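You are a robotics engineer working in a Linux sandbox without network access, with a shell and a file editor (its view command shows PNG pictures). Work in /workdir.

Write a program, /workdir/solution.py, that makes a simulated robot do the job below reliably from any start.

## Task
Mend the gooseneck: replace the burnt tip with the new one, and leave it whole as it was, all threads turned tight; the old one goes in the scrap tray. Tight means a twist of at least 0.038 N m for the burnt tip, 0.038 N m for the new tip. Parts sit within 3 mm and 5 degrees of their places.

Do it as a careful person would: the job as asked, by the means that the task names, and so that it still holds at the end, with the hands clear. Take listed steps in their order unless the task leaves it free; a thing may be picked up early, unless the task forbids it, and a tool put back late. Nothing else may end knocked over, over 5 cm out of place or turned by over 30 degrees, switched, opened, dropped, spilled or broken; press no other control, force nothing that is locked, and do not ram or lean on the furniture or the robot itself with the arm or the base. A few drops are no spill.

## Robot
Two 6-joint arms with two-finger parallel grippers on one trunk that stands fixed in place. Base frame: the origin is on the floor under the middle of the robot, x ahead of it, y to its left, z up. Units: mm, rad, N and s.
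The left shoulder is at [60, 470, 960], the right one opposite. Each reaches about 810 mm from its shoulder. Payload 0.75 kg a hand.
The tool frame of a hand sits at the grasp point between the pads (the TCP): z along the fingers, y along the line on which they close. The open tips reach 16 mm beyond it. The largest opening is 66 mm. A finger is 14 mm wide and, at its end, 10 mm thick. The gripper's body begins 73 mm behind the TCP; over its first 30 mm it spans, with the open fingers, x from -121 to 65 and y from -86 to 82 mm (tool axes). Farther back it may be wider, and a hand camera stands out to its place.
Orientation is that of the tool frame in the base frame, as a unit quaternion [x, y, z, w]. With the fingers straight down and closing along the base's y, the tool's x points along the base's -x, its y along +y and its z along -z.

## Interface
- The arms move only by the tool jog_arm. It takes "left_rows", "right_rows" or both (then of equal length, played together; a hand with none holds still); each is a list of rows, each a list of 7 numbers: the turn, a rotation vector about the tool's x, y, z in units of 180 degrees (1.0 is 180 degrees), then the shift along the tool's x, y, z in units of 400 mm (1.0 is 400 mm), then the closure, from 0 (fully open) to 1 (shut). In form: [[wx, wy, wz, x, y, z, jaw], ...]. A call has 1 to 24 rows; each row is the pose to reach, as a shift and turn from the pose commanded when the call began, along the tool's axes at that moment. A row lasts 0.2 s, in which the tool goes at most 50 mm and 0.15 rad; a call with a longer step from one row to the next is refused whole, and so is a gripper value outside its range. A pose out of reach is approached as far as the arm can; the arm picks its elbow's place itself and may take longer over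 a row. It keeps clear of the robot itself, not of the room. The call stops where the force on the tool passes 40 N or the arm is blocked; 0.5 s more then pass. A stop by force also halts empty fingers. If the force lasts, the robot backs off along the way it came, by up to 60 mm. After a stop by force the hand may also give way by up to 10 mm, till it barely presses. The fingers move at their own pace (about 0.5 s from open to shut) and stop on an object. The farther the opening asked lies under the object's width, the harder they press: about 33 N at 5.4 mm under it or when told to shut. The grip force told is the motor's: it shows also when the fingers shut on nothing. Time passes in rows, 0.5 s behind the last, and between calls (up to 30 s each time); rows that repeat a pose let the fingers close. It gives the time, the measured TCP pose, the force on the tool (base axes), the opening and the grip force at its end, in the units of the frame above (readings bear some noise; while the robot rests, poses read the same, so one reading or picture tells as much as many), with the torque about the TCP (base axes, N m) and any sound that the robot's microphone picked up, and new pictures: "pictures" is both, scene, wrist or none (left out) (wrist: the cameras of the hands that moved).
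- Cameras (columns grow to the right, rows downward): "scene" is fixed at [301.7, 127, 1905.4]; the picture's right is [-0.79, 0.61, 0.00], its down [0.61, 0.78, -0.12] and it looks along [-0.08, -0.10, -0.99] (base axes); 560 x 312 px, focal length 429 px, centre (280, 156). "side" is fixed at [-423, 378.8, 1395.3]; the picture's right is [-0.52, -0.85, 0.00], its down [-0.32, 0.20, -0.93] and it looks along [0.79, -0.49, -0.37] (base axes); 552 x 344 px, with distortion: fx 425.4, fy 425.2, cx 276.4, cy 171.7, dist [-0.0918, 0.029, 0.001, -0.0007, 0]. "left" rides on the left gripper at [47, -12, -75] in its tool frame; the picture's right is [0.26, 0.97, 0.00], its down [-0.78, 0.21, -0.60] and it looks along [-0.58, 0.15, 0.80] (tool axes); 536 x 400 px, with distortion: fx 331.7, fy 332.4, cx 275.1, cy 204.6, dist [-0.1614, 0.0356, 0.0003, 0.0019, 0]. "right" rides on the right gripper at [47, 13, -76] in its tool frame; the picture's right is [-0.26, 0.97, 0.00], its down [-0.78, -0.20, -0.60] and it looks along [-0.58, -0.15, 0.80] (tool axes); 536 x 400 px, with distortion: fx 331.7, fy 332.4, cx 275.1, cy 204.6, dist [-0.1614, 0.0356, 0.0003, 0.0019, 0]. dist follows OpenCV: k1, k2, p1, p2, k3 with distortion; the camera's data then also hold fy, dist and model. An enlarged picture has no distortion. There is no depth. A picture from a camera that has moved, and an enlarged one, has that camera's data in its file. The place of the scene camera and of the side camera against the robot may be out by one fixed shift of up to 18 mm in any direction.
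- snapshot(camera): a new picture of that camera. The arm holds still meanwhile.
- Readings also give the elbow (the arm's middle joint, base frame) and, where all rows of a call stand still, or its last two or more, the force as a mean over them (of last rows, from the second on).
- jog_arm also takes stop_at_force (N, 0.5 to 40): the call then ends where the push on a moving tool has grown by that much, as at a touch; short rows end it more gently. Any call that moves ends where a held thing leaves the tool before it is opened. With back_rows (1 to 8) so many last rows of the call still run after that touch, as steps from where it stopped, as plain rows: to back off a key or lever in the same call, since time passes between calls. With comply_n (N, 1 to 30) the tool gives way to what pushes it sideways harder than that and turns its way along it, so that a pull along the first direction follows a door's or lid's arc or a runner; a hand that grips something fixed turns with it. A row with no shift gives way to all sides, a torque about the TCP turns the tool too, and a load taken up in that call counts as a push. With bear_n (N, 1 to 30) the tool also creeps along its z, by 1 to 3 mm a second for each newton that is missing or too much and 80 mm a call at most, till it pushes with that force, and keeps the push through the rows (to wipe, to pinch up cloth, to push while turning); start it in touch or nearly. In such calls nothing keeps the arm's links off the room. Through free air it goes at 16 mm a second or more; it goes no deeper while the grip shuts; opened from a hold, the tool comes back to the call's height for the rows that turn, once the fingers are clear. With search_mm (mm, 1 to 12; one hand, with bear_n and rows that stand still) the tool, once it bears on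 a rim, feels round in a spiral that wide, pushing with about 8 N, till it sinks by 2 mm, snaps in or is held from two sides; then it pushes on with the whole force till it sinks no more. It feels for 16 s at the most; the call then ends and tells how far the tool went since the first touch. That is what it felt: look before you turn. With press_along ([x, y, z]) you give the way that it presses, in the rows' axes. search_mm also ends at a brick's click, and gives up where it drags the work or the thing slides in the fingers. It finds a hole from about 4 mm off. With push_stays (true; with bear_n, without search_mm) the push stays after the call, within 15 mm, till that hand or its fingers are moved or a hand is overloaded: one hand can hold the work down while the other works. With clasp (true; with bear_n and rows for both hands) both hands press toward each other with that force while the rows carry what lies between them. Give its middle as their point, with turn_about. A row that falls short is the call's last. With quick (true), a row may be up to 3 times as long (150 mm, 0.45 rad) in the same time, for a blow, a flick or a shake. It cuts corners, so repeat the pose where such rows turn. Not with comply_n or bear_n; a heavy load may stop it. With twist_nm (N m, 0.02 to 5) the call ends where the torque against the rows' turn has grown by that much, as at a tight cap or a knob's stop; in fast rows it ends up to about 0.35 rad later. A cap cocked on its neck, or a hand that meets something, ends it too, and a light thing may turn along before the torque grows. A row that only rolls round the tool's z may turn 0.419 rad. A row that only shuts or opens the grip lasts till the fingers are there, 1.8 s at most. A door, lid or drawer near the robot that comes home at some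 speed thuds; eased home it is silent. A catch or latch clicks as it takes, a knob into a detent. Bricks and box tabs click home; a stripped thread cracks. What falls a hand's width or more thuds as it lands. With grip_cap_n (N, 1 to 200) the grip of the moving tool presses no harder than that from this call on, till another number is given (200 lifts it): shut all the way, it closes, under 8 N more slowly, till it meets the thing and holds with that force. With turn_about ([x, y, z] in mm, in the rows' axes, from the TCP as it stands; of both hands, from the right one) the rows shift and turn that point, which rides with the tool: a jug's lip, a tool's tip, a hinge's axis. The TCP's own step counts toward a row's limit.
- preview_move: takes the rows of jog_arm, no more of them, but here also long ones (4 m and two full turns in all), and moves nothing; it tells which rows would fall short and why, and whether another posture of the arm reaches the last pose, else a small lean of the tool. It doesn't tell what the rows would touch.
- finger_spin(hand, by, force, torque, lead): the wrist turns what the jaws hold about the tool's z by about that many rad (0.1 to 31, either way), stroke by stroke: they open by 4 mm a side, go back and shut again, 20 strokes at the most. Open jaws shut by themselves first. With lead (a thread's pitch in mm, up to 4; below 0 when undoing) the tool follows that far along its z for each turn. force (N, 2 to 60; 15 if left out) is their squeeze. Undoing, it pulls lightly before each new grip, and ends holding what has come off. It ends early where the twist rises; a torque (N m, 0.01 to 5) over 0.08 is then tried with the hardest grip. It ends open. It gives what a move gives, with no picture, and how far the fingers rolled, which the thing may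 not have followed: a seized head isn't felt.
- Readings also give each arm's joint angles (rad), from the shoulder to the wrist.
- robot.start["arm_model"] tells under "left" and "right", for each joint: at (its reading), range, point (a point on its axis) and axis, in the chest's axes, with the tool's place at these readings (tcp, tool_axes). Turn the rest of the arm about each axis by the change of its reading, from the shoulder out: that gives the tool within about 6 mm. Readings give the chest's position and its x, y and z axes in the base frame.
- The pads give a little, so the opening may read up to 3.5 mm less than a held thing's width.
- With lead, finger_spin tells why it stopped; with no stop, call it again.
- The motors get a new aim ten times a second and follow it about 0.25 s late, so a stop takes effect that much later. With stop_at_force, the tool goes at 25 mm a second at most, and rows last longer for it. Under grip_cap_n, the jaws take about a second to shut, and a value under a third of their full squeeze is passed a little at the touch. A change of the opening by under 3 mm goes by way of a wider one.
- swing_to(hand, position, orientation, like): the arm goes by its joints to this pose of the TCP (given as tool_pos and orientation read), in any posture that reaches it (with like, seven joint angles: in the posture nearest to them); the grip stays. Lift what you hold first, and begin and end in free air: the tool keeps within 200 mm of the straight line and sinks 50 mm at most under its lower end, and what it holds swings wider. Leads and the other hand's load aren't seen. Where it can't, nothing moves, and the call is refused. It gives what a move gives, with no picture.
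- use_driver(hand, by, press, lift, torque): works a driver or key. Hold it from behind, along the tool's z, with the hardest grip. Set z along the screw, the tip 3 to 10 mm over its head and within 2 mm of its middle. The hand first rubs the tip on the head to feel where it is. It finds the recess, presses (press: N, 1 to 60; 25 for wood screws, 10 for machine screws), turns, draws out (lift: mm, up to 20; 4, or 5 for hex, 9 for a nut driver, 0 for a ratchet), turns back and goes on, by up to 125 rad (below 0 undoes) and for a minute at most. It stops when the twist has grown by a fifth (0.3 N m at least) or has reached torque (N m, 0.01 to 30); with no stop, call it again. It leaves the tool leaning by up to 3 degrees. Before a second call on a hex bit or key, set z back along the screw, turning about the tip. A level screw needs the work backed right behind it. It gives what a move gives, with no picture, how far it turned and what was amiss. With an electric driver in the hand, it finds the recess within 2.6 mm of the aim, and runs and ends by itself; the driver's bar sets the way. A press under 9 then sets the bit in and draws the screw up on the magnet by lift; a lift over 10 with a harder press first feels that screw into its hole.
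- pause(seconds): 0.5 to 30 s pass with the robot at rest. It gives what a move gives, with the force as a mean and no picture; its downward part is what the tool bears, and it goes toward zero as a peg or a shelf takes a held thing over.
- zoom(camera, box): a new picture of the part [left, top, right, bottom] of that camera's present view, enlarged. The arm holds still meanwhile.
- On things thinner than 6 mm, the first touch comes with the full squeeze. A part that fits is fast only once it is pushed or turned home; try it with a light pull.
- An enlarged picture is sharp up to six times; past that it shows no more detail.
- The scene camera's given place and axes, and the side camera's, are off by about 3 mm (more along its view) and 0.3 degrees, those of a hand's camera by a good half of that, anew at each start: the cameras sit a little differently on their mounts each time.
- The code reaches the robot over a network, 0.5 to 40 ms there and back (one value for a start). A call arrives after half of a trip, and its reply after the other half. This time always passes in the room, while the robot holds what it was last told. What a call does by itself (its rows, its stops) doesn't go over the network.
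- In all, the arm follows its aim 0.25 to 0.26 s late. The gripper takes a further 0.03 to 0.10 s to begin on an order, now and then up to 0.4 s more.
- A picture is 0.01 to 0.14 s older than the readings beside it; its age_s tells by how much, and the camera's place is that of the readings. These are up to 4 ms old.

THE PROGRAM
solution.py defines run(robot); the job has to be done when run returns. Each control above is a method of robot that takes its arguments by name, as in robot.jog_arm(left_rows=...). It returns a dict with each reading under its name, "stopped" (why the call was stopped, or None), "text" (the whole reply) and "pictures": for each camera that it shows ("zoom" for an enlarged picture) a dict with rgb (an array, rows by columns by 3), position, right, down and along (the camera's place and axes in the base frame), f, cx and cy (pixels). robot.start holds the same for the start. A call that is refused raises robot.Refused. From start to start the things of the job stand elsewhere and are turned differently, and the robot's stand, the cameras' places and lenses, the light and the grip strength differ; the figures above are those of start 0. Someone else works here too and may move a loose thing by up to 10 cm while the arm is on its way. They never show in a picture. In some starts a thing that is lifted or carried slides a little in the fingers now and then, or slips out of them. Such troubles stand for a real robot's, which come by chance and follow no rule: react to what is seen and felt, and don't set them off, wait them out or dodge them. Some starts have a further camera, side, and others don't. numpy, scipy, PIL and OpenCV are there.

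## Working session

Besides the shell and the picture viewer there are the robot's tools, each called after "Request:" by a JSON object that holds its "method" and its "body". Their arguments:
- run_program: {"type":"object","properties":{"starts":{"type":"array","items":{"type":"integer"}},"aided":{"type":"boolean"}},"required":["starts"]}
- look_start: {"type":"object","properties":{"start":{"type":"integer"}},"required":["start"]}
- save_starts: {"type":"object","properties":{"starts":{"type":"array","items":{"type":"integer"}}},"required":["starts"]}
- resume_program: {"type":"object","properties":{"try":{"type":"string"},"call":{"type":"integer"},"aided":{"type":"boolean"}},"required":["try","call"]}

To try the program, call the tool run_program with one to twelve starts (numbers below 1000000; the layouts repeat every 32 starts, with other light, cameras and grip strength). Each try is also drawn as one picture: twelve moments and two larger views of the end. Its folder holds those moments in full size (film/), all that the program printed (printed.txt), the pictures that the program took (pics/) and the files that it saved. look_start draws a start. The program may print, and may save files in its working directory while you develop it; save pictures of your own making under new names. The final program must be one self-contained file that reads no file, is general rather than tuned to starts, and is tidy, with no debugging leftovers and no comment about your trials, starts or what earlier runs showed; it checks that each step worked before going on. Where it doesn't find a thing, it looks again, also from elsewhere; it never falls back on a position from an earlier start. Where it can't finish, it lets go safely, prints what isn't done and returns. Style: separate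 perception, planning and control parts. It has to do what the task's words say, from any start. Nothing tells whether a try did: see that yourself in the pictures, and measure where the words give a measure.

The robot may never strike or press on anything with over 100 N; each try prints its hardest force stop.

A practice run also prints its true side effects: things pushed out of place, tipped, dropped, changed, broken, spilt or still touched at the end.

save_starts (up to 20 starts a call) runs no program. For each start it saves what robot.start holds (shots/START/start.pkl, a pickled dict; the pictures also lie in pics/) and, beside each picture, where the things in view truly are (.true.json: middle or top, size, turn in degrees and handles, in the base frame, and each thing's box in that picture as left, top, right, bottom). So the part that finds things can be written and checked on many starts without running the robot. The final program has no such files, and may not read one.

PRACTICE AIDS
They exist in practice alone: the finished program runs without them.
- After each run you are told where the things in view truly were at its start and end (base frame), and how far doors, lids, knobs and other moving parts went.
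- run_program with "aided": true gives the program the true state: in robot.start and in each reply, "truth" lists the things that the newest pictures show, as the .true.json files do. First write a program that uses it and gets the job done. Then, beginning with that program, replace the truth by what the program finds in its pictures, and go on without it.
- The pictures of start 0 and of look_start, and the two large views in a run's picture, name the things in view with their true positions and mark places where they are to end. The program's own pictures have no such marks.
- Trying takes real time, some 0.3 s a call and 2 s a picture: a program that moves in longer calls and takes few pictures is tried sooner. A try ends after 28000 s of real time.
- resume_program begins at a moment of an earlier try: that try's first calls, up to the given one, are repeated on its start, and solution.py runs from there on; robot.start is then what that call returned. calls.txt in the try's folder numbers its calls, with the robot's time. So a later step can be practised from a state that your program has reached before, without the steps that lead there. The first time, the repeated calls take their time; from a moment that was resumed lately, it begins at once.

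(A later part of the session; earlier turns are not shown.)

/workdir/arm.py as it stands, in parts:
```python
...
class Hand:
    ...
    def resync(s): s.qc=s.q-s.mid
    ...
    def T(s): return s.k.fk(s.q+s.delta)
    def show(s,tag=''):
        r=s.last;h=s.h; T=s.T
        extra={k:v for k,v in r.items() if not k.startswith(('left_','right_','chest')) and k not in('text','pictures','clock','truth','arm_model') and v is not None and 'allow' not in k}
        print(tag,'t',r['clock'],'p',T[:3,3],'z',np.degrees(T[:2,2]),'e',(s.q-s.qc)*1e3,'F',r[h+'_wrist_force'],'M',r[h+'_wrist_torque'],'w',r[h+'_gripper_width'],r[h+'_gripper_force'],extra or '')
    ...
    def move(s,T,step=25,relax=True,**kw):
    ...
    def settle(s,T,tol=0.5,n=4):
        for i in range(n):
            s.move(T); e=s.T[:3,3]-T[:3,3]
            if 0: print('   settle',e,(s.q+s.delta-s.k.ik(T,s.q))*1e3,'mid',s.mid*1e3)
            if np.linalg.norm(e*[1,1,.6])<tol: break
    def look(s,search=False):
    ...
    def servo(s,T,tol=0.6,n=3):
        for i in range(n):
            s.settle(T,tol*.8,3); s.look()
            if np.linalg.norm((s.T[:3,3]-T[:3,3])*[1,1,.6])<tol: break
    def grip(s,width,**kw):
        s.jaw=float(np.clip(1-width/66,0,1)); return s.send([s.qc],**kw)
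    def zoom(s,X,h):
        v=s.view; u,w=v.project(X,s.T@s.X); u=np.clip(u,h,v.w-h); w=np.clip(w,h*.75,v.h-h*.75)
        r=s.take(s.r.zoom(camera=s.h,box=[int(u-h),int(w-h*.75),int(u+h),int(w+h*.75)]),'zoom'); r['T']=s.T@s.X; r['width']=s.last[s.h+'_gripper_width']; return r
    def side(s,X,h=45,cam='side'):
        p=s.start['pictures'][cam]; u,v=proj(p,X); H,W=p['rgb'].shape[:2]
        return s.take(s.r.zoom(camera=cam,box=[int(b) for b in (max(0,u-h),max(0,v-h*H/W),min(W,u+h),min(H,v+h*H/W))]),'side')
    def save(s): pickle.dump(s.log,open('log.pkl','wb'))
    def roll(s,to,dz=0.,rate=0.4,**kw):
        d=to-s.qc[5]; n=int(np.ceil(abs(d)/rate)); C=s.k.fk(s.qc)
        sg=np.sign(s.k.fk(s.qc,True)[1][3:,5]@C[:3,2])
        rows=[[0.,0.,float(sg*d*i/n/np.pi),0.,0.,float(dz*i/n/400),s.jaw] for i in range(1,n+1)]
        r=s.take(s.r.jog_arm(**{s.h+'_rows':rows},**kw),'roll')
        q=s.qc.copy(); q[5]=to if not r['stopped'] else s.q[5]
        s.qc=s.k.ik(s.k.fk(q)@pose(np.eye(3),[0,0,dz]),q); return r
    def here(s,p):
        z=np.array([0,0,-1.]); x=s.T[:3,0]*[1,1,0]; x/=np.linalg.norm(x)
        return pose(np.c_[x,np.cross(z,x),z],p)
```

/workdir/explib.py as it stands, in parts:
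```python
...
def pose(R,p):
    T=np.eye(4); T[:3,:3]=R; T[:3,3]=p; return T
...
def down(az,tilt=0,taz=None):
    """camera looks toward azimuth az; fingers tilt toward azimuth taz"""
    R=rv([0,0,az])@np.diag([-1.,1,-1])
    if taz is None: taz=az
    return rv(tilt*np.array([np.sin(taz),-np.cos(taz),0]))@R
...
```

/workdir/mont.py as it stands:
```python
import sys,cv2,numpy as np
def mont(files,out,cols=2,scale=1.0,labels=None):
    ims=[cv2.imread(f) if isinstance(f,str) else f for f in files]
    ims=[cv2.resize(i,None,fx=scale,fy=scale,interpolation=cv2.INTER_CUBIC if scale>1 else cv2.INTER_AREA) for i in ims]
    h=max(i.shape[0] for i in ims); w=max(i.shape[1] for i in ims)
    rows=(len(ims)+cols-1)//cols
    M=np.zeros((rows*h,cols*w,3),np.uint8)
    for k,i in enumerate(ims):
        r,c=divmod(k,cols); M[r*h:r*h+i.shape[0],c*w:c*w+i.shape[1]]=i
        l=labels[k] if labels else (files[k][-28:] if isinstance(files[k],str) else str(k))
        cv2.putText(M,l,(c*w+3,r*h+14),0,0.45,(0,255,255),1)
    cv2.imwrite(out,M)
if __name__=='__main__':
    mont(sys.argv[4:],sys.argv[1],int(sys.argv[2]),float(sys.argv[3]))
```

```bash
cd /workdir; cut -c1-260 runs/012_start5/printed.txt | head -50; ls runs/012_start5/pics; python3 mont.py v/a.png 2 1 runs/012_start5/pics/*zoom*.png
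```

```text
X [ 48.8  13.4 -75.2]
regrip t 248.3 p [ 350.  -100.2  998.7] z [-0.1 -0. ] e [ 1.  21.2  8.2  1.1  3.4 -1.4] F [2.9, 3.2, 2.0] M [-0.09, 0.21, 0.0] w 8.5 33.2 
turn -1.46 t 250.4 p [ 349.9 -100.4  998.1] z [-0.1 -0. ] e [ 1.  21.1  9.5  1.1  3.1 -7. ] F [3.0, 3.1, 3.4] M [-0.13, 0.11, 0.02] w 8.7 32.9 
turn -0.01 t 252.5 p [ 350.2 -100.5  997.8] z [ 0. -0.] e [ 1.  21.   9.9  0.1  1.9 -7. ] F [3.1, 3.1, 1.7] M [-0.07, 0.19, 0.02] w 8.7 32.3 
turn 1.44 t 254.7 p [ 350.1 -100.5  997.7] z [ 0.1 -0. ] e [ 1.  19.9 11.2  0.1  0.7 -7. ] F [1.7, 2.9, 1.7] M [-0.08, 0.15, 0.01] w 8.8 33.1 
turn 2.89 t 256.8 p [ 350.3 -100.2  997.7] z [0.1 0.1] e [ 1.  19.8 10.5  0.1 -0.5 -6. ] F [2.3, 2.5, 2.2] M [-0.19, 0.14, 0.01] w 8.8 33.2 
regrip t 263.5 p [ 350.2 -100.3  997.1] z [0. 0.] e [ 1.8 20.2 11.9  0.7 -0.4 -3.2] F [3.3, 3.2, 2.1] M [-0.02, 0.24, 0.01] w 8.8 32.9 
turn -1.46 t 265.6 p [ 350.3 -100.9  996.5] z [ 0.  -0.1] e [  1.8  20.1  13.2  -1.3   0.4 -13. ] F [2.7, 3.8, 3.3] M [-0.36, 0.13, 0.02] w 8.8 32.7 
turn -0.01 t 267.7 p [ 350.  -100.7  997.2] z [0.1 0.1] e [  1.8  18.   13.5   0.7  -0.9 -12. ] F [0.4, -0.2, 0.6] M [0.01, 0.1, -0.02] w 8.7 32.4 
turn 1.44 t 269.8 p [ 349.8 -100.6  997.2] z [0.1 0.1] e [ 1.8 17.9 12.9  1.7 -0.1 -7. ] F [0.6, 1.9, -0.5] M [-0.27, 0.16, 0.04] w 8.7 32.8 
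turn 2.31 t 271.6 p [ 350.  -100.2  997.2] z [0.1 0.2] e [ 1.8 17.8 12.2  1.7 -1.3 -0. ] F [-0.8, -2.0, -0.4] M [0.17, -0.08, -0.1] w 8.8 33.9 {'stopped': 'stopped in row 6 (right hand): the torque grew by the amount asked; the commanded pose is now the measur
: [[1.0, 0.0, 0.0], [0.0, 1.0, 0.0], [0.0, 0.0, 1.0]]
stopped in row 6 (right hand): the torque grew by the amount asked; the commanded pose is now the measured one
pause t 273.2 p [ 350.1 -100.1  996.2] z [0.1 0.1] e [ 1.8 19.8 12.2  1.7 -1.3 -2. ] F [-1.6, 0.0, 0.3] M [0.15, -0.08, -0.08] w 8.8 32.9 
inch 2.313 t 273.9 p [ 350.1 -100.1  996.2] z [0.1 0.1] e [  1.8  19.8  12.2   1.7  -1.3 -26. ] F [-1.2, -1.8, -0.2] M [0.21, -0.02, 0.12] w 8.8 33.1 
inch 2.337 t 274.6 p [ 350.1 -100.1  996.2] z [0.1 0.1] e [  1.8  19.8  12.2   1.7  -1.3 -32. ] F [-0.1, -1.4, 0.0] M [0.01, -0.13, 0.12] w 8.8 33.1 
inch 2.367 t 275.4 p [349.5 -99.7 996.2] z [0.1 0.1] e [  3.8  19.8  12.2   0.7  -1.3 -32. ] F [1.5, 0.4, 0.5] M [0.01, -0.05, 0.17] w 8.8 33.0 
inch 2.395 t 276.1 p [ 350.  -100.6  996.2] z [ 0. -0.] e [  1.8  19.8  12.2   0.7   0.7 -34. ] F [-0.9, -1.7, 0.7] M [0.13, 0.09, 0.21] w 8.7 32.9 
inch 2.428 t 276.8 p [ 350.2 -100.3  996.2] z [0.1 0.1] e [  1.8  19.8  12.2   0.7  -1.3 -31. ] F [3.5, 3.8, 5.3] M [-0.3, 0.28, 0.17] w 8.8 32.7 
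inch 2.457 t 277.5 p [349.8 -99.9 996.2] z [-0.   0.2] e [  1.8  19.8  12.2   3.7  -1.3 -32. ] F [-0.3, -0.6, -0.2] M [0.03, -0.01, 0.18] w 8.8 33.5 
inch 2.489 t 278.2 p [ 350.1 -100.1  996.2] z [0.  0.1] e [  1.8  19.8  12.2   1.7  -1.3 -30. ] F [-1.0, -1.7, -0.7] M [0.15, 0.11, 0.14] w 8.8 32.7 
inch 2.519 t 279.0 p [ 350.1 -100.1  996.2] z [0.  0.1] e [  1.8  19.8  12.2   1.7  -1.3 -30. ] F [3.3, 4.3, 5.9] M [-0.27, 0.24, 0.14] w 9.0 33.2 
inch 2.550 t 279.7 p [ 350.2 -100.3  996.2] z [0.1 0.1] e [  1.8  19.8  12.2   0.7  -1.3 -29. ] F [-1.3, -1.8, 0.0] M [0.12, 0.1, 0.15] w 9.0 32.8 
inch 2.580 t 280.4 p [ 350.1 -100.1  996.2] z [0.  0.1] e [  1.8  19.8  12.2   1.7  -1.3 -29. ] F [0.2, 0.0, 0.4] M [-0.05, 0.12, 0.13] w 9.0 33.0 
inch 2.618 t 281.1 p [ 350.  -100.6  996.2] z [ 0. -0.] e [  1.8  19.8  12.2   0.7   0.7 -21. ] F [-2.4, -4.5, -0.3] M [0.23, 0.07, 0.1] w 9.0 33.2 
inch 2.644 t 281.9 p [ 350.  -100.6  996.2] z [ 0. -0.] e [  1.8  19.8  12.2   0.7   0.7 -25. ] F [2.6, 4.2, 5.1] M [-0.19, 0.35, 0.11] w 9.0 32.3 
inch 2.676 t 282.6 p [ 350.1 -100.1  996.2] z [0.  0.1] e [  1.8  19.8  12.2   1.7  -1.3 -23. ] F [0.1, -1.4, 0.1] M [0.07, -0.02, 0.09] w 8.8 32.9 
inch 2.709 t 283.3 p [ 350.2 -100.2  996.2] z [0.1 0.1] e [  1.8  19.8  12.2   0.7  -1.3 -20. ] F [3.7, 4.0, 4.1] M [-0.17, 0.33, 0.06] w 8.8 33.0 
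inch 2.738 t 284.0 p [ 350.2 -100.2  996.2] z [0.1 0.1] e [  1.8  19.8  12.2   0.7  -1.3 -21. ] F [-0.4, -1.3, 0.4] M [0.15, 0.11, 0.1] w 8.8 33.1 
inch 2.773 t 284.7 p [ 350.2 -100.2  996.2] z [0.1 0.1] e [  1.8  19.8  12.2   0.7  -1.3 -16. ] F [2.1, 1.7, 2.9] M [-0.1, 0.36, 0.05] w 8.7 32.4 
inch 2.803 t 285.5 p [ 350.1 -100.1  996.2] z [0.  0.1] e [  1.8  19.8  12.2   1.7  -1.3 -16. ] F [-1.6, -1.4, 0.1] M [0.09, -0.08, 0.0] w 8.6 32.4 
inch 2.831 t 286.2 p [ 350.2 -100.2  996.2] z [0.1 0.1] e [  1.8  19.8  12.2   0.7  -1.3 -18. ] F [2.9, 4.1, 5.6] M [-0.15, 0.2, 0.07] w 9.2 32.8 
inch 2.859 t 286.9 p [349.4 -99.7 997.2] z [0.1 0.2] e [  3.8  17.8  12.2   0.7  -1.3 -20. ] F [-1.3, -1.5, 0.1] M [0.22, -0.02, 0.06] w 8.6 32.8 
inch 2.882 t 287.7 p [ 350.1 -100.1  996.2] z [0.  0.1] e [  1.8  19.8  12.2   1.7  -1.3 -27. ] F [0.0, 1.2, -0.7] M [-0.06, 0.08, 0.11] w 8.6 32.8 
inch 2.911 t 288.4 p [ 350.  -100.2  997.2] z [0.1 0.2] e [  1.8  17.8  12.2   1.7  -1.3 -28. ] F [-0.8, -2.3, 0.2] M [0.1, -0.12, 0.12] w 8.6 32.7 
inch 2.941 t 289.2 p [ 350.  -100.6  996.2] z [ 0. -0.] e [  1.8  19.8  12.2   0.7   0.7 -28. ] F [0.0, -2.8, 0.5] M [0.2, -0.02, 0.13] w 8.6 32.7 
clock: 289.2
left_tool_pos: [274.2, 89.8, 1153.7]
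left_orientation: [0.003, 1.0, 0.006, -0.006]
left_wrist_force: [0.2, -0.2, 0.4]
left_wrist_torque: [-0.01, -0.01, 0.01]
left_gripper_width: 65.9
left_gripper_force: 0.1
left_joint angles: [1.056, 0.417, 0.0, 0.656, 0.007, 2.086, 1.052]
left_elbow: [148.9, 316.6, 1208.9]
right_tool_pos: [346.8, -94.3, 995.6]
right_orientation: [0.847, 0.532, 0.018, -0.005]
right_wrist_force: [0.0, -2.8, 0.5]
right_wrist_torque: [0.2, -0.02, 0.13]
right_gripper_width: 8.6
259_zoom.json
259_zoom.png
284_zoom.json
284_zoom.png
```

```bash
cd /workdir; tail -45 runs/012_start5/calls.txt | head -22; cat > solution.py <<'EOF'
import sys; sys.path.insert(0,'/workdir')
from arm import *
def run(robot):
    st=pickle.load(open('/workdir/shots/5/start.pkl','rb'))
    a=Hand(robot,'right',st); a.delta=np.array([-14.7,14.8,-27.8,2.8,49.2,-1.1])*1e-3; a.mid=np.array([0.9,21.5,12.9,-0.4,-3.1,-1.6])*1e-3; a.jaw=1; a.resync()
    try: go(a)
    finally: a.save()
def tip(r):
    t=r.get('truth'); 
    if isinstance(t,dict): t=t.get('things',t)
    try: return [(x['centre'],x['yaw']) for x in t if x['name']=='new tip']
    except Exception as e: return t
def go(a):
    for k in range(28):
        if a.qc[5]>2.95: break
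        r=a.roll(a.qc[5]+0.05,pictures='wrist'); print('q %.1f e %.0f'%(np.degrees(a.q[5]),(a.q-a.qc)[5]*1e3),r['right_wrist_torque'][2],tip(r),r.get('sound',''))
EOF
```

```text
199 238.9 s jog_arm
200 238.9 s zoom
201 239.8 s jog_arm
202 241.1 s jog_arm
203 244.7 s jog_arm
204 246.1 s jog_arm
205 247.4 s jog_arm
206 248.3 s jog_arm
207 250.4 s jog_arm
208 252.5 s jog_arm
209 254.7 s jog_arm
210 256.8 s jog_arm
211 257.7 s jog_arm
212 261.2 s jog_arm
213 262.6 s jog_arm
214 263.5 s jog_arm
215 265.6 s jog_arm
216 267.7 s jog_arm
217 269.8 s jog_arm
218 271.6 s jog_arm
219 271.7 s zoom
220 273.2 s pause
```

Request:
{"method": "resume_program", "body": {"try": "012_start5", "call": 217, "aided": true}}

```text
start 5: the program ran to its end; ended at 292 s after 28 calls; force stops 0; side effects: tn tip is still touched; picture: runs/013_start5/film.png
truly, at the start (base frame, mm): new tip middle [439.0, -168.0, 868.0], turned -96.0 degrees; push-on nozzle middle [350.0, -100.0, 975.0], turned -90.0 degrees; burnt tip middle [350.0, -100.0, 986.0], turned -90.0 degrees; scrap top [416.0, 105.0, 854.0], turned -99.0 degrees; scrap tray middle [416.0, 105.0, 862.0], turned -99.0 degrees; wire brush middle [560.0, -50.0, 870.0], turned -85.0 degrees; steel test strip middle [575.0, 200.0, 853.0], turned -95.0 degrees
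truly, at the end (base frame, mm): new tip middle [350.0, -100.0, 986.0], turned -7.0 degrees; push-on nozzle middle [476.0, -74.0, 882.0], turned -90.0 degrees; burnt tip middle [394.0, 93.0, 859.0], turned 143.0 degrees; scrap top [416.0, 105.0, 854.0], turned -99.0 degrees; wire brush middle [560.0, -50.0, 870.0], turned -85.0 degrees; scrap tray middle [416.0, 105.0, 862.0], turned -99.0 degrees; steel test strip middle [575.0, 200.0, 853.0], turned -95.0 degrees; torch trigger middle [739.0, 65.0, 903.0], slid to -0.0 (shut 0.0, open 3.0)
truly, parts that move: torch trigger slides from 0 (shut) to 3 (open) mm: -0 at the start, -0 to -0 on the way, -0 at the end
X [ 48.8  13.4 -75.2]
q 85.5 e 2 0.02 [([350.0, -100.0, 986.0], 34.0)] 
q 88.3 e 1 0.05 [([350.0, -100.0, 986.0], 32.0)] 
q 91.2 e 2 0.04 [([350.0, -100.0, 986.0], 29.0)] 
q 94.2 e 4 0.02 [([350.0, -100.0, 986.0], 26.0)] 
q 96.8 e -1 0.01 [([350.0, -100.0, 986.0], 24.0)] 
q 99.8 e 2 0.03 [([350.0, -100.0, 986.0], 21.0)] 
q 102.3 e -5 0.05 [([350.0, -100.0, 986.0], 19.0)] 
q 105.1 e -6 0.01 [([350.0, -100.0, 986.0], 16.0)] 
q 108.0 e -5 0.07 [([350.0, -100.0, 986.0], 14.0)] 
q 110.9 e -4 0.07 [([350.0, -100.0, 986.0], 11.0)] 
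q 113.7 e -6 0.05 [([350.0, -100.0, 986.0], 8.0)] 
q 116.5 e -7 0.06 [([350.0, -100.0, 986.0], 6.0)] 
q 119.5 e -4 0.08 [([350.0, -100.0, 986.0], 3.0)] 
q 122.4 e -4 0.05 [([350.0, -100.0, 986.0], 0.0)] 
q 125.0 e -8 0.05 [([350.0, -100.0, 986.0], -2.0)] 
q 128.1 e -4 0.08 [([350.0, -100.0, 986.0], -5.0)] 
q 130.7 e -9 0.09 [([350.0, -100.0, 986.0], -7.0)] 
q 133.2 e -15 0.18 [([350.0, -100.0, 986.0], -7.0)] 
q 135.7 e -22 0.19 [([350.0, -100.0, 986.0], -7.0)] 
q 139.0 e -14 0.17 [([350.0, -100.0, 986.0], -7.0)] 
q 141.5 e -20 0.19 [([350.0, -100.0, 986.0], -7.0)] 
q 144.6 e -16 0.12 [([350.0, -100.0, 986.0], -7.0)] 
q 147.9 e -9 0.13 [([350.0, -100.0, 986.0], -7.0)] 
q 150.4 e -15 0.12 [([350.0, -100.0, 986.0], -7.0)] 
q 153.7 e -7 0.06 [([350.0, -100.0, 986.0], -7.0)] 
q 156.8 e -3 0.07 [([350.0, -100.0, 986.0], -7.0)] 
q 160.0 e 3 0.02 [([350.0, -100.0, 986.0], -7.0)] 
q 162.8 e 1 0.07 [([350.0, -100.0, 986.0], -7.0)]
```

```bash
cd /workdir; tail -3 runs/012_start5/calls.txt; cat > solution.py <<'EOF'
import sys; sys.path.insert(0,'/workdir')
from arm import *
def run(robot):
    st=pickle.load(open('/workdir/shots/5/start.pkl','rb'))
    a=Hand(robot,'right',st); a.delta=np.array([-14.7,14.8,-27.8,2.8,49.2,-1.1])*1e-3; a.mid=np.array([0.9,21.5,12.9,-0.4,-3.1,-1.6])*1e-3; a.jaw=1; a.resync()
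    try: go(a)
    finally: a.save()
def go(a):
    n=np.array([350,-100,0.]); z=np.array([476,-74,0.])
    a.grip(50); a.move(a.here(n+[0,0,1060])); a.roll(0.3); R=down(0.6)
    a.move(pose(R,z+[0,0,1060])); a.servo(pose(R,z+[0,0,945]),n=2); a.zoom(z+[0,0,890],90)
    a.settle(pose(R,z+[0,0,879]),n=2); a.show('at'); a.grip(0); a.show('grip')
    a.move(pose(R,z+[0,0,1065])); a.look(); a.zoom(a.T[:3,3]+[0,0,-10],90)
    a.servo(pose(R,n+[0,0,1046]),n=3); a.zoom(n+[0,0,1000],90); a.side(n+[0,0,1000],25)
    for h in (1030,1015,1000,990,985,980,977,974,971,968,965,962):
        r=a.move(pose(R,n+[0,0,h]),step=8,relax=False); a.show('down %d'%h)
        if h in(1000,985,974): a.side(n+[0,0,960],25)
        if r['stopped']: break
    print(r['text'].split('chest axes')[-1])
    a.side(n+[0,0,960],25)
    a.move(pose(R,a.T[:3,3])); a.grip(50); a.move(pose(R,n+[0,0,1060])); a.side(n+[0,0,960],25)
EOF
```

```text
241 288.4 s jog_arm
242 289.2 s jog_arm
243 289.2 s zoom
```

Request:
{"method": "resume_program", "body": {"try": "012_start5", "call": 226}}

```text
start 5: the program ran to its end; ended at 331 s after 53 calls; force stops 0; side effects: none; picture: runs/014_start5/film.png
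truly, at the start (base frame, mm): new tip middle [439.0, -168.0, 868.0], turned -96.0 degrees; push-on nozzle middle [350.0, -100.0, 975.0], turned -90.0 degrees; burnt tip middle [350.0, -100.0, 986.0], turned -90.0 degrees; scrap top [416.0, 105.0, 854.0], turned -99.0 degrees; scrap tray middle [416.0, 105.0, 862.0], turned -99.0 degrees; wire brush middle [560.0, -50.0, 870.0], turned -85.0 degrees; steel test strip middle [575.0, 200.0, 853.0], turned -95.0 degrees
truly, at the end (base frame, mm): new tip middle [350.0, -100.0, 986.0], turned -7.0 degrees; push-on nozzle middle [351.0, -100.0, 976.0], turned -101.0 degrees; burnt tip middle [394.0, 93.0, 859.0], turned 143.0 degrees; scrap top [416.0, 105.0, 854.0], turned -99.0 degrees; wire brush middle [560.0, -50.0, 870.0], turned -85.0 degrees; scrap tray middle [416.0, 105.0, 862.0], turned -99.0 degrees; steel test strip middle [575.0, 200.0, 853.0], turned -95.0 degrees; torch trigger middle [739.0, 65.0, 903.0], slid to -0.0 (shut 0.0, open 3.0)
truly, parts that move: torch trigger slides from 0 (shut) to 3 (open) mm: -0 at the start, -0 to -0 on the way, -0 at the end
3, 0.0] w 50.1 0.0 
grip t 298.6 p [476.4 -73.7 875. ] z [-0.3 -0.3] e [ -2.4  26.3  42.   -0.7 -14.1  22.4] F [7.4, 7.0, 0.5] M [-0.18, 0.08, -0.04] w 23.5 33.0 
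  look n 289 mad 0.10 shift [1.1 0.  0.2] [-0.   0.  -0.1] tcp [ 446.5 -101.9 1052.5] delta [ -11.8   82.  -164.1    3.   118.     5.6]
search None
  look n 211 mad 0.09 shift [ -8.1 -12.6  -9.1] [ 0.1 -0.   0.2] tcp [ 344.9 -110.  1042.8] delta [-14.8  15.6 -30.5   3.6  49.2  -1.1]
  look n 281 mad 0.09 shift [0.1 0.1 0.2] [ 0.  0. -0.] tcp [ 351.6  -99.1 1047.8] delta [-15.   16.1 -32.1   4.1  49.8  -0.4]
  look n 266 mad 0.09 shift [ 0.2 -0.2 -0. ] [-0. -0. -0.] tcp [ 350.1 -100.5 1044.2] delta [-15.3  15.8 -31.8   3.3  49.4  -0.5]
down 1030 t 316.1 p [ 349.3  -98.8 1031.1] z [-0.1 -0.3] e [ 1.9 43.2 -2.2 -0.7 12.6 23.9] F [6.4, 6.1, 1.6] M [-0.12, 0.18, 0.03] w 23.4 32.8 
down 1015 t 317.2 p [ 349.6  -99.7 1015.5] z [0.  0.1] e [ 6.5 39.4  5.1 -1.9  6.6 28.4] F [4.1, 6.3, 3.0] M [-0.18, 0.11, -0.04] w 23.4 32.4 
down 1000 t 318.1 p [ 349.6  -99.6 1000.2] z [0.1 0.2] e [ 4.2 15.3  8.2  1.8  2.5 23.8] F [0.6, 2.4, 2.2] M [-0.09, 0.11, -0.01] w 23.4 32.6 
down 990 t 319.1 p [350.2 -99.2 999.3] z [0.7 0.9] e [ 4.2  1.4 -0.5  1.4  5.9 22.3] F [-0.1, 1.4, 14.3] M [-0.22, 0.21, 0.02] w 23.4 33.0 
down 985 t 320.0 p [351.5 -99.1 998.7] z [1.  1.3] e [  2.2  -8.3 -14.1  -0.1  12.7  15.2] F [-1.2, -2.1, 20.9] M [-0.17, 0.12, 0.1] w 23.4 32.6 
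down 980 t 321.1 p [ 350.7 -100.1  977. ] z [-0.  -0.1] e [-0.5  7.8  1.2 -0.1  2.8 23.1] F [0.2, 0.5, 7.0] M [0.08, -0.12, 0.03] w 23.3 32.4 
down 977 t 321.9 p [350.3 -99.8 977. ] z [ 0.  -0.1] e [ 0.7 30.7 -4.1 -2.1  8.  30.5] F [2.2, 3.4, 3.9] M [0.22, -0.23, -0.04] w 23.3 31.8 
down 974 t 322.6 p [ 350.5 -100.   976.1] z [0.3 0.4] e [ 1.8 23.6 -0.1 -0.6  1.8 21.6] F [3.3, 5.5, 7.1] M [-0.17, 0.01, -0.04] w 23.3 32.3 
down 971 t 323.3 p [ 350.3 -100.3  973.4] z [0.3 0.4] e [-0.9 -3.5  2.8  3.  -1.1 19.5] F [0.4, -0.2, 12.8] M [0.09, -0.15, -0.01] w 23.3 31.8 
down 968 t 324.1 p [ 350.1 -100.   971.5] z [0.3 0.1] e [ 0.3 -5.7 -2.5  0.7  5.1 25. ] F [-4.3, -4.5, 14.7] M [0.48, -0.28, 0.03] w 23.3 32.4 
down 965 t 324.8 p [ 350.1 -100.6  969.6] z [ 0.3 -0. ] e [ 3.4 -9.4 -7.3 -5.5 12.7 21.4] F [-0.8, -2.0, 19.4] M [-0.06, -0.07, 0.03] w 23.2 32.2 
down 962 t 325.5 p [ 350.1 -100.5  966. ] z [0.2 0.3] e [  1.4 -14.7  -6.4  -2.9  12.4  23.4] F [-2.9, -4.8, 22.0] M [-0.04, -0.29, 0.02] w 23.1 31.3 
: [[1.0, 0.0, 0.0004], [0.0, 1.0, 0.0002], [-0.0004, -0.0002, 1.0]]
```

```bash
cd /workdir; cut -c1-260 runs/014_start5/printed.txt | head -12; ls runs/014_start5/pics/*zoom*.png; python3 mont.py v/a.png 3 0.6 runs/014_start5/pics/*zoom*.png; python3 - <<'EOF'
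import pickle
log=pickle.load(open('runs/014_start5/log.pkl','rb'))
for t,r in log:
    s=r.get('text','').split('chest axes')[-1].split('\n')[1:]
    if s or r.get('sound'): print(t,r.get('clock'),s,r.get('sound'))
print(log[-3][1].keys())
EOF
```

```text
X [ 48.8  13.4 -75.2]
  look n 236 mad 0.12 shift [-0.4  4.3  2.1] [ 0.1 -0.  -0.1] tcp [473.6 -72.  934.7] delta [  -9.1   69.4 -142.8    3.6  108.1    6.9]
  look n 250 mad 0.10 shift [-0.2 -1.1 -1.3] [-0.1  0.   0. ] tcp [475.  -76.3 942.3] delta [ -10.3   53.  -106.1    3.2   88.9    5.6]
at t 297.2 p [475.2 -74.5 873.5] z [-0.6 -0.5] e [ -2.4  26.3  47.    0.3 -12.1  22.4] F [1.7, 1.8, -1.3] M [-0.04, 0.13, 0.0] w 50.1 0.0 
grip t 298.6 p [476.4 -73.7 875. ] z [-0.3 -0.3] e [ -2.4  26.3  42.   -0.7 -14.1  22.4] F [7.4, 7.0, 0.5] M [-0.18, 0.08, -0.04] w 23.5 33.0 
  look n 289 mad 0.10 shift [1.1 0.  0.2] [-0.   0.  -0.1] tcp [ 446.5 -101.9 1052.5] delta [ -11.8   82.  -164.1    3.   118.     5.6]
search None
  look n 211 mad 0.09 shift [ -8.1 -12.6  -9.1] [ 0.1 -0.   0.2] tcp [ 344.9 -110.  1042.8] delta [-14.8  15.6 -30.5   3.6  49.2  -1.1]
  look n 281 mad 0.09 shift [0.1 0.1 0.2] [ 0.  0. -0.] tcp [ 351.6  -99.1 1047.8] delta [-15.   16.1 -32.1   4.1  49.8  -0.4]
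  look n 266 mad 0.09 shift [ 0.2 -0.2 -0. ] [-0. -0. -0.] tcp [ 350.1 -100.5 1044.2] delta [-15.3  15.8 -31.8   3.3  49.4  -0.5]
down 1030 t 316.1 p [ 349.3  -98.8 1031.1] z [-0.1 -0.3] e [ 1.9 43.2 -2.2 -0.7 12.6 23.9] F [6.4, 6.1, 1.6] M [-0.12, 0.18, 0.03] w 23.4 32.8 
down 1015 t 317.2 p [ 349.6  -99.7 1015.5] z [0.  0.1] e [ 6.5 39.4  5.1 -1.9  6.6 28.4] F [4.1, 6.3, 3.0] M [-0.18, 0.11, -0.04] w 23.4 32.4 
runs/014_start5/pics/283_zoom.png
runs/014_start5/pics/290_zoom.png
runs/014_start5/pics/304_zoom.png
runs/014_start5/pics/305_zoom.png
runs/014_start5/pics/309_zoom.png
runs/014_start5/pics/312_zoom.png
runs/014_start5/pics/316_zoom.png
runs/014_start5/pics/321_zoom.png
runs/014_start5/pics/325_zoom.png
dict_keys(['stopped', 'text', 'clock', 'left_tool_pos', 'left_orientation', 'left_wrist_force', 'left_mean force', 'left_wrist_torque', 'left_gripper_width', 'left_gripper_force', 'left_joint angles', 'left_elbow', 'right_tool_pos', 'right_orientation', 'right_wrist_force', 'right_mean force', 'right_wrist_torque', 'right_gripper_width', 'right_gripper_force', 'right_joint angles', 'right_elbow', "right joints allow a turn about the tool's z of", 'chest position', 'chest axes', 'pictures'])
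```

View /workdir/v/a.png

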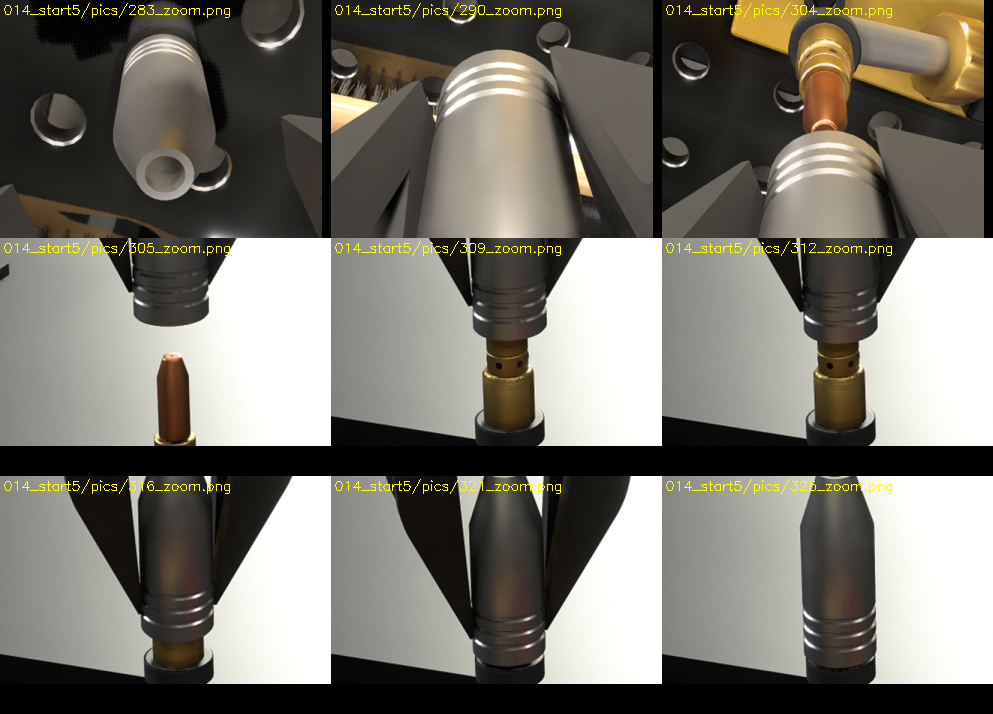

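```bash
cd /workdir; tail -3 runs/014_start5/calls.txt; cat > solution.py <<'EOF'
import sys; sys.path.insert(0,'/workdir')
from arm import *
def tip(r,name='push-on nozzle'):
    t=r.get('truth'); 
    if isinstance(t,dict): t=t.get('things',t)
    try: return [(x['centre'],x['yaw'],x['tilt'],x['foot_top_z']) for x in t if x['name']==name]
    except Exception as e: return t
def run(robot):
    st=pickle.load(open('/workdir/shots/5/start.pkl','rb'))
    a=Hand(robot,'right',st); a.delta=np.array([-15.3,15.8,-31.8,3.3,49.4,-0.5])*1e-3; a.mid=np.array([0.9,21.5,12.9,-0.4,-3.1,-1.6])*1e-3; a.jaw=1; a.resync()
    try: go(a)
    finally: a.save()
def go(a):
    n=np.array([350,-100,0.]); R=down(0.6)
    a.grip(0); a.servo(pose(R,n+[0,0,1035]),n=2)
    for h in (1026,1023,1021,1019,1017,1015,1013,1011,1009):
        r=a.move(pose(R,n+[0,0,h]),step=8,relax=False,pictures='wrist'); a.show('down %d'%h); print(tip(r),r['text'].split('chest axes')[-1].split('\n')[1:])
        if r['stopped']: break
    a.side(n+[0,0,990],25)
    a.move(pose(R,n+[0,0,1060])); a.side(n+[0,0,960],25)
EOF
```

```text
277 328.6 s jog_arm
278 330.5 s jog_arm
279 330.6 s zoom
```

Request:
{"method": "resume_program", "body": {"try": "014_start5", "call": 279, "aided": true}}

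```text
start 5: the program ran to its end; ended at 349 s after 21 calls; force stops 0; side effects: none; picture: runs/015_start5/film.png
truly, at the start (base frame, mm): new tip middle [439.0, -168.0, 868.0], turned -96.0 degrees; push-on nozzle middle [350.0, -100.0, 975.0], turned -90.0 degrees; burnt tip middle [350.0, -100.0, 986.0], turned -90.0 degrees; scrap top [416.0, 105.0, 854.0], turned -99.0 degrees; scrap tray middle [416.0, 105.0, 862.0], turned -99.0 degrees; wire brush middle [560.0, -50.0, 870.0], turned -85.0 degrees; steel test strip middle [575.0, 200.0, 853.0], turned -95.0 degrees
truly, at the end (base frame, mm): new tip middle [350.0, -100.0, 986.0], turned -7.0 degrees; push-on nozzle middle [350.0, -100.0, 975.0], turned -98.0 degrees; burnt tip middle [394.0, 93.0, 859.0], turned 143.0 degrees; scrap top [416.0, 105.0, 854.0], turned -99.0 degrees; wire brush middle [560.0, -50.0, 870.0], turned -85.0 degrees; scrap tray middle [416.0, 105.0, 862.0], turned -99.0 degrees; steel test strip middle [575.0, 200.0, 853.0], turned -95.0 degrees
truly, parts that move: torch trigger slides from 0 (shut) to 3 (open) mm: -0 at the start, -0 to -0 on the way, -0 at the end
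X [ 48.8  13.4 -75.2]
  look n 293 mad 0.09 shift [-0.1 -0.1  0.2] [-0.   0.1 -0. ] tcp [ 349.  -101.4 1032.3] delta [-15.5  15.9 -32.5   3.7  51.2   0.1]
  look n 291 mad 0.09 shift [ 0.5  0.1 -0.8] [-0.1 -0.  -0. ] tcp [ 350.4  -99.6 1036.6] delta [-16.1  17.5 -32.4   3.   50.1  -0. ]
down 1026 t 341.1 p [ 349.8 -100.4 1023.7] z [-0.3 -0.4] e [-0.4 41.   3.3  0.2  2.7 -1.8] F [5.8, 7.3, 2.6] M [-0.16, 0.11, -0.03] w 0.0 19.9 
[([350.0, -100.0, 975.0], -98.0, 1, [942.0, 1008.0])] []
down 1023 t 341.9 p [ 349.9 -100.4 1023.3] z [-0.1 -0.2] e [-0.4 38.4 -1.3  0.2  5.9 -1.8] F [5.5, 6.4, 4.5] M [-0.14, 0.15, 0.04] w 0.0 19.5 
[([350.0, -100.0, 975.0], -98.0, 1, [942.0, 1008.0])] []
down 1021 t 342.6 p [ 349.9 -100.4 1022.7] z [0.1 0.1] e [-0.4 33.6  1.7  0.2  1.7 -1.7] F [5.1, 6.8, 6.8] M [-0.16, 0.15, 0.02] w 0.0 19.9 
[([350.0, -100.0, 975.0], -98.0, 1, [942.0, 1008.0])] []
down 1019 t 343.4 p [ 350.5 -101.1 1023.3] z [0.4 0.4] e [-2.4  4.7  3.8  0.2 -1.5 -1.7] F [1.6, 1.4, 12.9] M [-0.13, 0.19, 0.01] w 0.0 19.8 
[([350.0, -100.0, 975.0], -98.0, 1, [942.0, 1008.0])] []
down 1017 t 344.1 p [ 350.  -100.2 1023.3] z [0.4 0.5] e [-3.1  4.9 -3.1  0.2  3.2 -1.7] F [2.3, 1.1, 15.2] M [-0.22, 0.19, 0.02] w 0.0 19.7 
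[([350.0, -100.0, 975.0], -98.0, 1, [942.0, 1008.0])] []
down 1015 t 345.1 p [ 350.1 -100.1 1023.6] z [0.7 0.8] e [-0.4  0.9 -4.8  0.2  2.9 -1.7] F [1.4, 1.2, 16.0] M [-0.24, 0.2, 0.03] w 0.0 19.7 
[([350.0, -100.0, 975.0], -98.0, 1, [942.0, 1008.0])] []
down 1013 t 346.0 p [ 350.  -100.2 1023. ] z [0.8 0.9] e [-0.4 -2.1 -4.5  0.2  2.6 -1.7] F [-1.2, -1.3, 16.4] M [-0.08, 0.17, -0.02] w 0.0 19.9 
[([350.0, -100.0, 975.0], -98.0, 1, [942.0, 1008.0])] []
down 1011 t 346.9 p [ 349.8 -100.4 1023.1] z [1.  1.2] e [-0.4 -8.2 -2.1  0.2  0.2 -1.7] F [-0.2, -1.0, 18.4] M [-0.29, 0.2, 0.06] w 0.0 19.9 
[([350.0, -100.0, 975.0], -98.0, 1, [942.0, 1008.0])] []
down 1009 t 347.9 p [ 349.8 -100.5 1022.6] z [1.  1.3] e [-0.4 -9.3 -5.6  0.2  3.8 -1.7] F [-1.2, -1.2, 21.7] M [-0.31, 0.24, -0.01] w 0.0 19.8 
[([350.0, -100.0, 975.0], -98.0, 1, [942.0, 1008.0])] []
```

```bash
cd /workdir; python3 - <<'EOF'
import pickle,glob
keys=set()
for f in sorted(glob.glob('runs/*/log.pkl')):
    log=pickle.load(open(f,'rb'))
    for t,r in log:
        keys|=set(r.keys())
        s=r.get('text','')
        for w in ('click','sound','thud','hear','crack'):
            if w in s and t!='start': print(f,t,r.get('clock'),[l for l in s.split('\n') if w in l]); break
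print(keys)
EOF
cat runs/005_start5/printed.txt | cut -c1-230 | head -40; python3 mont.py v/a.png 2 1 runs/015_start5/pics/*zoom*.png runs/014_start5/pics/325_zoom.png
```

```text
runs/005_start5/log.pkl jog 34.2 ['heard: pop']
{'3.56 times; it has an f, cx and cy of its own', 'left_joint angles', 'width', 'strokes', '6.10 times; it has an f, cx and cy of its own', '12.30 times; it has an f, cx and cy of its own', 'arm_model', 'truth', 'chest axes', 'right_mean force', 'stopped in row 6 (right hand)', '4.25 times; it has an f, cx and cy of its own', 'left_orientation', '5.19 times; it has an f, cx and cy of its own', 'q', '5.43 times; it has an f, cx and cy of its own', 'stopped in row 2 (right hand)', 'stopped', '2.55 times; it has an f, cx and cy of its own', 'left_wrist_force', '2.86 times; it has an f, cx and cy of its own', '2.78 times; it has an f, cx and cy of its own', '3.21 times; it has an f, cx and cy of its own', 'left_gripper_force', 'right_gripper_force', '5.70 times; it has an f, cx and cy of its own', '5.68 times; it has an f, cx and cy of its own', '12.49 times; it has an f, cx and cy of its own', 'right_wrist_force', '2.69 times; it has an f, cx and cy of its own', '9.06 times; it has an f, cx and cy of its own', 'left_gripper_width', '4.12 times; it has an f, cx and cy of its own', 'left_wrist_torque', 'pictures', 'taken', 'left_mean force', '5.58 times; it has an f, cx and cy of its own', '5.67 times; it has an f, cx and cy of its own', 'clock', 'right_elbow', 'chest position', 'T', 'right_joint angles', '2.79 times; it has an f, cx and cy of its own', 'left_elbow', 'right_gripper_width', '14.90 times; it has an f, cx and cy of its own', '5.72 times; it has an f, cx and cy of its own', "right joints allow a turn about the tool's z of", 'right_wrist_torque',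 'right_orientation', 'heard', '2.80 times; it has an f, cx and cy of its own', 'fingers rolled', '10.99 times; it has an f, cx and cy of its own', 'text', '4.20 times; it has an f, cx and cy of its own', 'left_tool_pos', '5.83 times; it has an f, cx and cy of its own', 'right_tool_pos', '3.24 times; it has an f, cx and cy of its own', '3.70 times; it has an f, cx and cy of its own', '3.02 times; it has an f, cx and cy of its own', '5.64 times; it has an f, cx and cy of its own', '4.33 times; it has an f, cx and cy of its own', 'right hand out of reach, approached as far as the arm can', '10.97 times; it has an f, cx and cy of its own'}
  look n 444 mad 0.08 shift [ 2.7 -4.7  3.4] [-1.4  1.4 -1. ] tcp [ 351.1 -106.  1060.1] delta [-13.2   9.4 -21.    3.8  46.3   5.6]
   settle [-1.2 -0.8 -4.4] [ 0.7  4.5  7.8  0.5  1.1 -4.5] mid [ 1.6 20.2 14.4  0.2 -2.1 -0.4]
   settle [ 1.5  0.4 -0.8] [-1.3  4.5 -4.2 -1.5 -0.9 -1.5] mid [ 1.6 22.8 11.9  0.2 -2.6 -1.3]
   settle [-0.2 -0.2 -1.1] [ 0.7  0.5  2.8 -1.5 -0.9 -1.5] mid [ 2.1 23.1 13.5 -0.7 -3.1 -2.3]
  look n 329 mad 0.09 shift [-0.3 -0.2 -0.6] [0.  0.1 0. ] tcp [ 349.3 -100.4 1028.3] delta [-13.3   7.8 -16.5   5.   43.6   4.9]
   settle [-0.3  0.8  2.5] [ 0.7 -1.1 -6.7  1.8  3.4  3.8] mid [ 2.1 22.5  9.5 -0.7 -1.1  0. ]
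   settle [-0.4 -0.9 -1.1] [-1.3 -1.1  5.3  1.8 -0.6 -0.2] mid [ 2.1 21.8 12.7  0.4 -1.4 -0.1]
   settle [ 1.  -0.4  1. ] [-1.3 -1.1 -1.7 -2.2 -0.6 -0.2] mid [ 1.3 21.2 11.7 -1.  -1.4 -0.1]
  look n 346 mad 0.09 shift [-0.1  0.3  0.4] [ 0.1 -0.   0. ] tcp [ 351.  -100.  1031.4] delta [-12.9   7.7 -17.7   5.4  43.3   5. ]
   settle [-0.2 -0.2 -0.1] [-0.9 -1.2  2.1  2.2 -0.8 -0.1] mid [ 0.7 20.5 13.   0.3 -2.  -0.1]
  look n 344 mad 0.10 shift [ 0.3 -0.3 -0.2] [-0.  0.  0.] tcp [ 350.1 -100.5 1029.7] delta [-13.7   8.  -17.5   5.2  43.4   4. ]
   settle [-0.9 -0.   0.2] [ 2.3 -1.   0.7 -2.1  1.9  2.9] mid [ 2.1 19.9 13.4  0.3 -0.8  1.6]
   settle [ 1.1 -0.6 -0.7] [-1.7  3.  -2.3 -2.1  1.9 -1.1] mid [ 1.1 21.7 13.4 -0.9  0.3  1. ]
   settle [1.2 0.8 0.2] [-1.7  1.  -2.3  1.9 -4.1 -1.1] mid [ 0.1 22.3 12.1  0.2 -2.2  0.3]
  look n 184 mad 0.10 shift [-1.  -0.3 -0.2] [-0.  -0.   0.2] tcp [350.1 -99.3 972. ] delta [-11.9   5.5 -13.    4.8  41.8   2.5]
   settle [0.9 0.5 1.8] [ 0.1  0.5 -6.8 -2.4  3.3  4.4] mid [ 0.1 22.6  8.  -1.3 -0.2  3. ]
   settle [-1.2 -0.7 -1.5] [ 0.1  0.5  4.2  2.6  1.3 -5.6] mid [ 0.1 22.6 10.6  0.3  0.5 -0.3]
   settle [1.6 1.3 1.8] [ 0.1  0.5 -6.8 -2.4 -1.7 -0.6] mid [ 0.1 22.6  6.5 -1.2 -0.5 -0.7]
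  look n 201 mad 0.10 shift [0.2 0.2 0.6] [ 0.1 -0.  -0. ] tcp [351.8 -98.4 974.4] delta [-12.5   5.3 -14.9   6.   42.    2.5]
   settle [-1.  -0.8 -0.9] [-0.5  0.4  2.4  2.8  3.5 -0.6] mid [ 0.1 22.6  7.9  0.5  1.6 -0.7]
   settle [1.6 0.6 0.3] [-0.5  0.4 -1.6 -3.2 -5.5 -0.6] mid [ 0.1 22.6  7.  -1.4 -1.7 -0.7]
   settle [-1.2 -1.6 -1.8] [-0.5  0.4  5.4  0.8  3.5 -2.6] mid [ 0.1 22.6 10.2 -1.   0.3 -0.7]
  look n 170 mad 0.10 shift [ 0.1 -0.2  0.3] [-0.  -0.1 -0. ] tcp [ 349.  -101.9  970.5] delta [-12.5   4.4 -14.5   4.7  42.1   2.7]
grip t 30.7 p [ 348.8 -101.1  971.1] z [-0.4 -0.2] e [-0.4 23.  10.4  2.3  1.7 -5.2] F [-2.2, -2.6, 0.0] M [0.18, -0.12, 0.0] w 23.4 32.8 {"right joints allow a turn about the tool's z of": [2.618, -3.316]}
  look n 146 mad 0.10 shift [-0.6  0.1 -0.4] [0.  0.1 0. ] tcp [ 348.2 -101.   970.7] delta [-11.7   4.1 -12.5   5.9  41.    3. ]
pull 974 t 32.0 p [ 347.3 -100.8  970.7] z [-0.5 -0.3] e [ 2.4 22.7 30.7  3.2 -4.8 -6.1] F [-5.3, -6.3, -7.0] M [0.11, 0.01, 0.01] w 23.4 32.7 {"right joints allow a turn about the tool's z of": [2.618, -3.316]}
pull 977 t 32.7 p [ 347.4 -100.7  974.6] z [-0.5 -0.4] e [ 5.1 35.1 31.6  4.8 -0.1 -3.4] F [-4.8, -4.7, -8.7] M [0.15, -0.01, -0.01] w 23.4 32.9 {"right joints allow a turn about the tool's z of": [2.618, -3.316]}
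pull 981 t 33.4 p [ 348.2 -100.3  978.4] z [-0.4 -0.4] e [ 6.5 37.7 32.9  4.4  0.9  2.4] F [-4.4, -4.7, -7.2] M [0.06, 0.06, -0.01] w 23.4 32.9 {"right joints allow a turn about the tool's z of": [2.618, -3.316]}
pull 987 t 34.2 p [349.7 -99.1 987.7] z [-0.  -0.2] e [ 7.8 39.7 23.8  1.3  6.6 -3. ] F [-3.7, -3.0, -4.4] M [0.03, 0.05, 0.0] w 23.4 32.5 {"right joints allow a turn about the tool's z of": [2.618, -3.316], 'heard': 'pop'}
pull 995 t 34.9 p [350.1 -99.5 994.3] z [-0.1 -0.1] e [ 7.2 42.  23.4  1.8  6.2 -2.3] F [-2.5, -2.4, -6.0] M [0.08, -0.11, 0.01] w 23.4 33.0 {"right joints allow a turn about the tool's z of": [2.618, -3.316]}
pull 1010 t 35.8 p [ 351.2  -97.8 1012.1] z [0.4 0.2] e [ 6.7 44.4 11.9 -0.3  6.7  5.4] F [-1.4, -1.4, -4.9] M [0.14, -0.06, -0.02] w 23.4 33.0 {"right joints allow a turn about the tool's z of": [2.618, -3.316]}
pull 1050 t 37.1 p [ 352.6 -100.2 1050. ] z [0.7 0.5] e [  4.4  14.6  29.   -2.8 -12.3   0.5] F [-3.9, -3.5, -4.2] M [0.17, -0.03, 0.04] w 23.4 33.0 {"right joints allow a turn about the tool's z of": [2.618, -3.316]}
  look n 267 mad 0.09 shift [1.  0.1 0.3] [-0.  -0.  -0.2] tcp [ 353.6 -100.3 1050.2] delta [-13.4   7.1 -18.    5.3  44.1   4.5]
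  look n 274 mad 0.10 shift [-1.5  0.3 -0.4] [-0.   0.1 -0.2] tcp [ 413.3  -64.3 1033.9] delta [-11.3 -16.4  29.7   6.3  20.7  10.3]
   settle [ 3.  -0.7  0.8] [ -4.1   5.1 -12.3  -0.8   1.9   2.4] mid [-0.8 25.1 15.3 -3.  -1.2  0.2]
   settle [-1.6  0.5 -5.2] [ 2.9  5.1  7.7 -0.8 -5.1  0.4] mid [ 1.  28.1 19.9 -3.5 -4.2  0.5]
   settle [ 1.  -0.2 -1.3] [-1.1  5.1 -5.3 -0.8  0.9  0.4] mid [ 0.3 31.2 16.8 -4.  -3.7  0.5]
look failed [42.2 15.3  9. ]
   settle [-1.2 -0.7 -2.9] [ 0.9  3.1  3.7 -0.8  1.9  0.4] mid [ 0.8 33.  19.  -4.5 -2.5  0.5]
   settle [1.6 1.  3. ] [-1.1 -0.9 -8.3  1.2 -1.1  0.4] mid [ 0.2 32.4 14.1 -3.8 -3.2  0.5]
```

View /workdir/v/a.png

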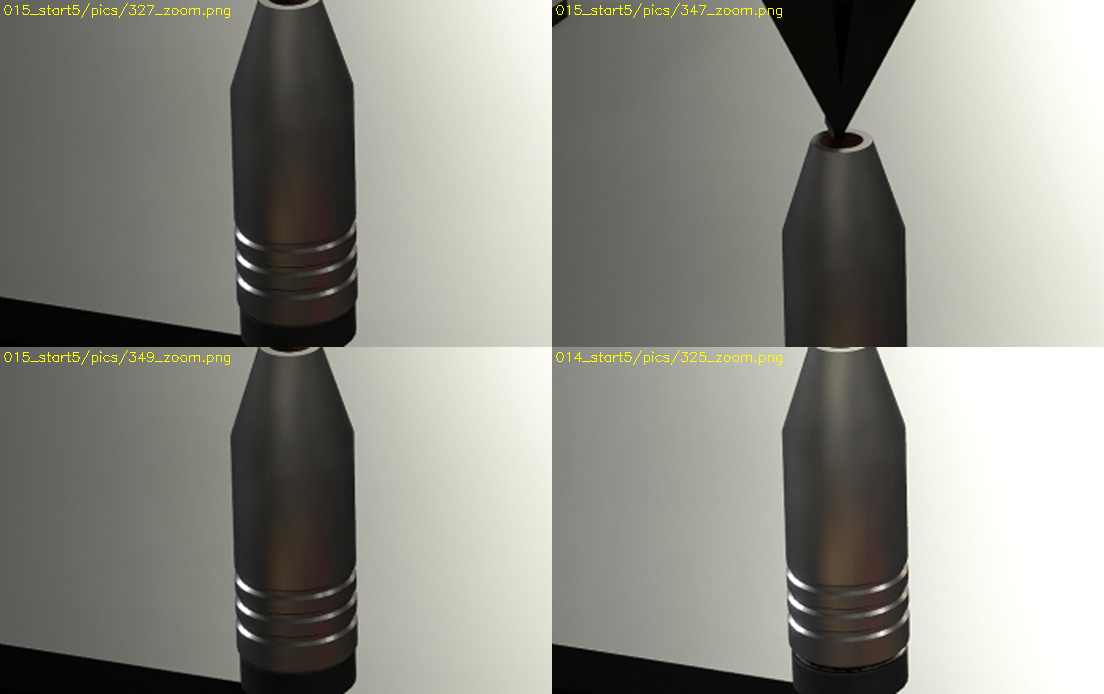

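```bash
cd /workdir; python3 - <<'EOF'
import json,glob,pickle,numpy as np
np.set_printoptions(precision=3,suppress=True,linewidth=200)
for i in range(32):
    th={}
    for f in glob.glob(f'shots/{i}/pics/*.true.json'):
        for t in json.load(open(f))['things']: th[t['name']]=t
    n=np.array(th['push-on nozzle']['centre']); t=th.get('new tip'); tr=np.array(th['scrap tray']['centre'])
    r=lambda p,s:np.hypot(p[0]-60,p[1]-470*s)
    c=np.array(t['centre']); hole=np.hypot(*((c[:2]+25)%50-25))
    s=pickle.load(open(f'shots/{i}/start.pkl','rb'))
    print(i,n[:2],'rR %.0f rL %.0f'%(r(n,-1),r(n,1)),'tip',c-[n[0],n[1],0],t['tilt'],t['yaw'],'hole %.0f'%hole,'rR %.0f rL %.0f'%(r(c,-1),r(c,1)),'tray',tr[:2]-n[:2],'rR %.0f rL %.0f'%(r(tr,-1),r(tr,1)),'side' in s['pictures'],np.round(s['left_tool_pos']),np.round(s['right_tool_pos']))
print(s['arm_model']['right'])
EOF
```

```text
0 [350.   0.] rR 552 rL 552 tip [-96.  51. 868.] 0 -151.0 hole 4 rR 556 rL 462 tray [ 24. 188.] rR 729 rL 422 True [ 279.  218. 1154.] [ 300. -470. 1157.]Traceback (most recent call last):
  File "<stdin>", line 7, in <module>
KeyError: 'scrap tray'
```

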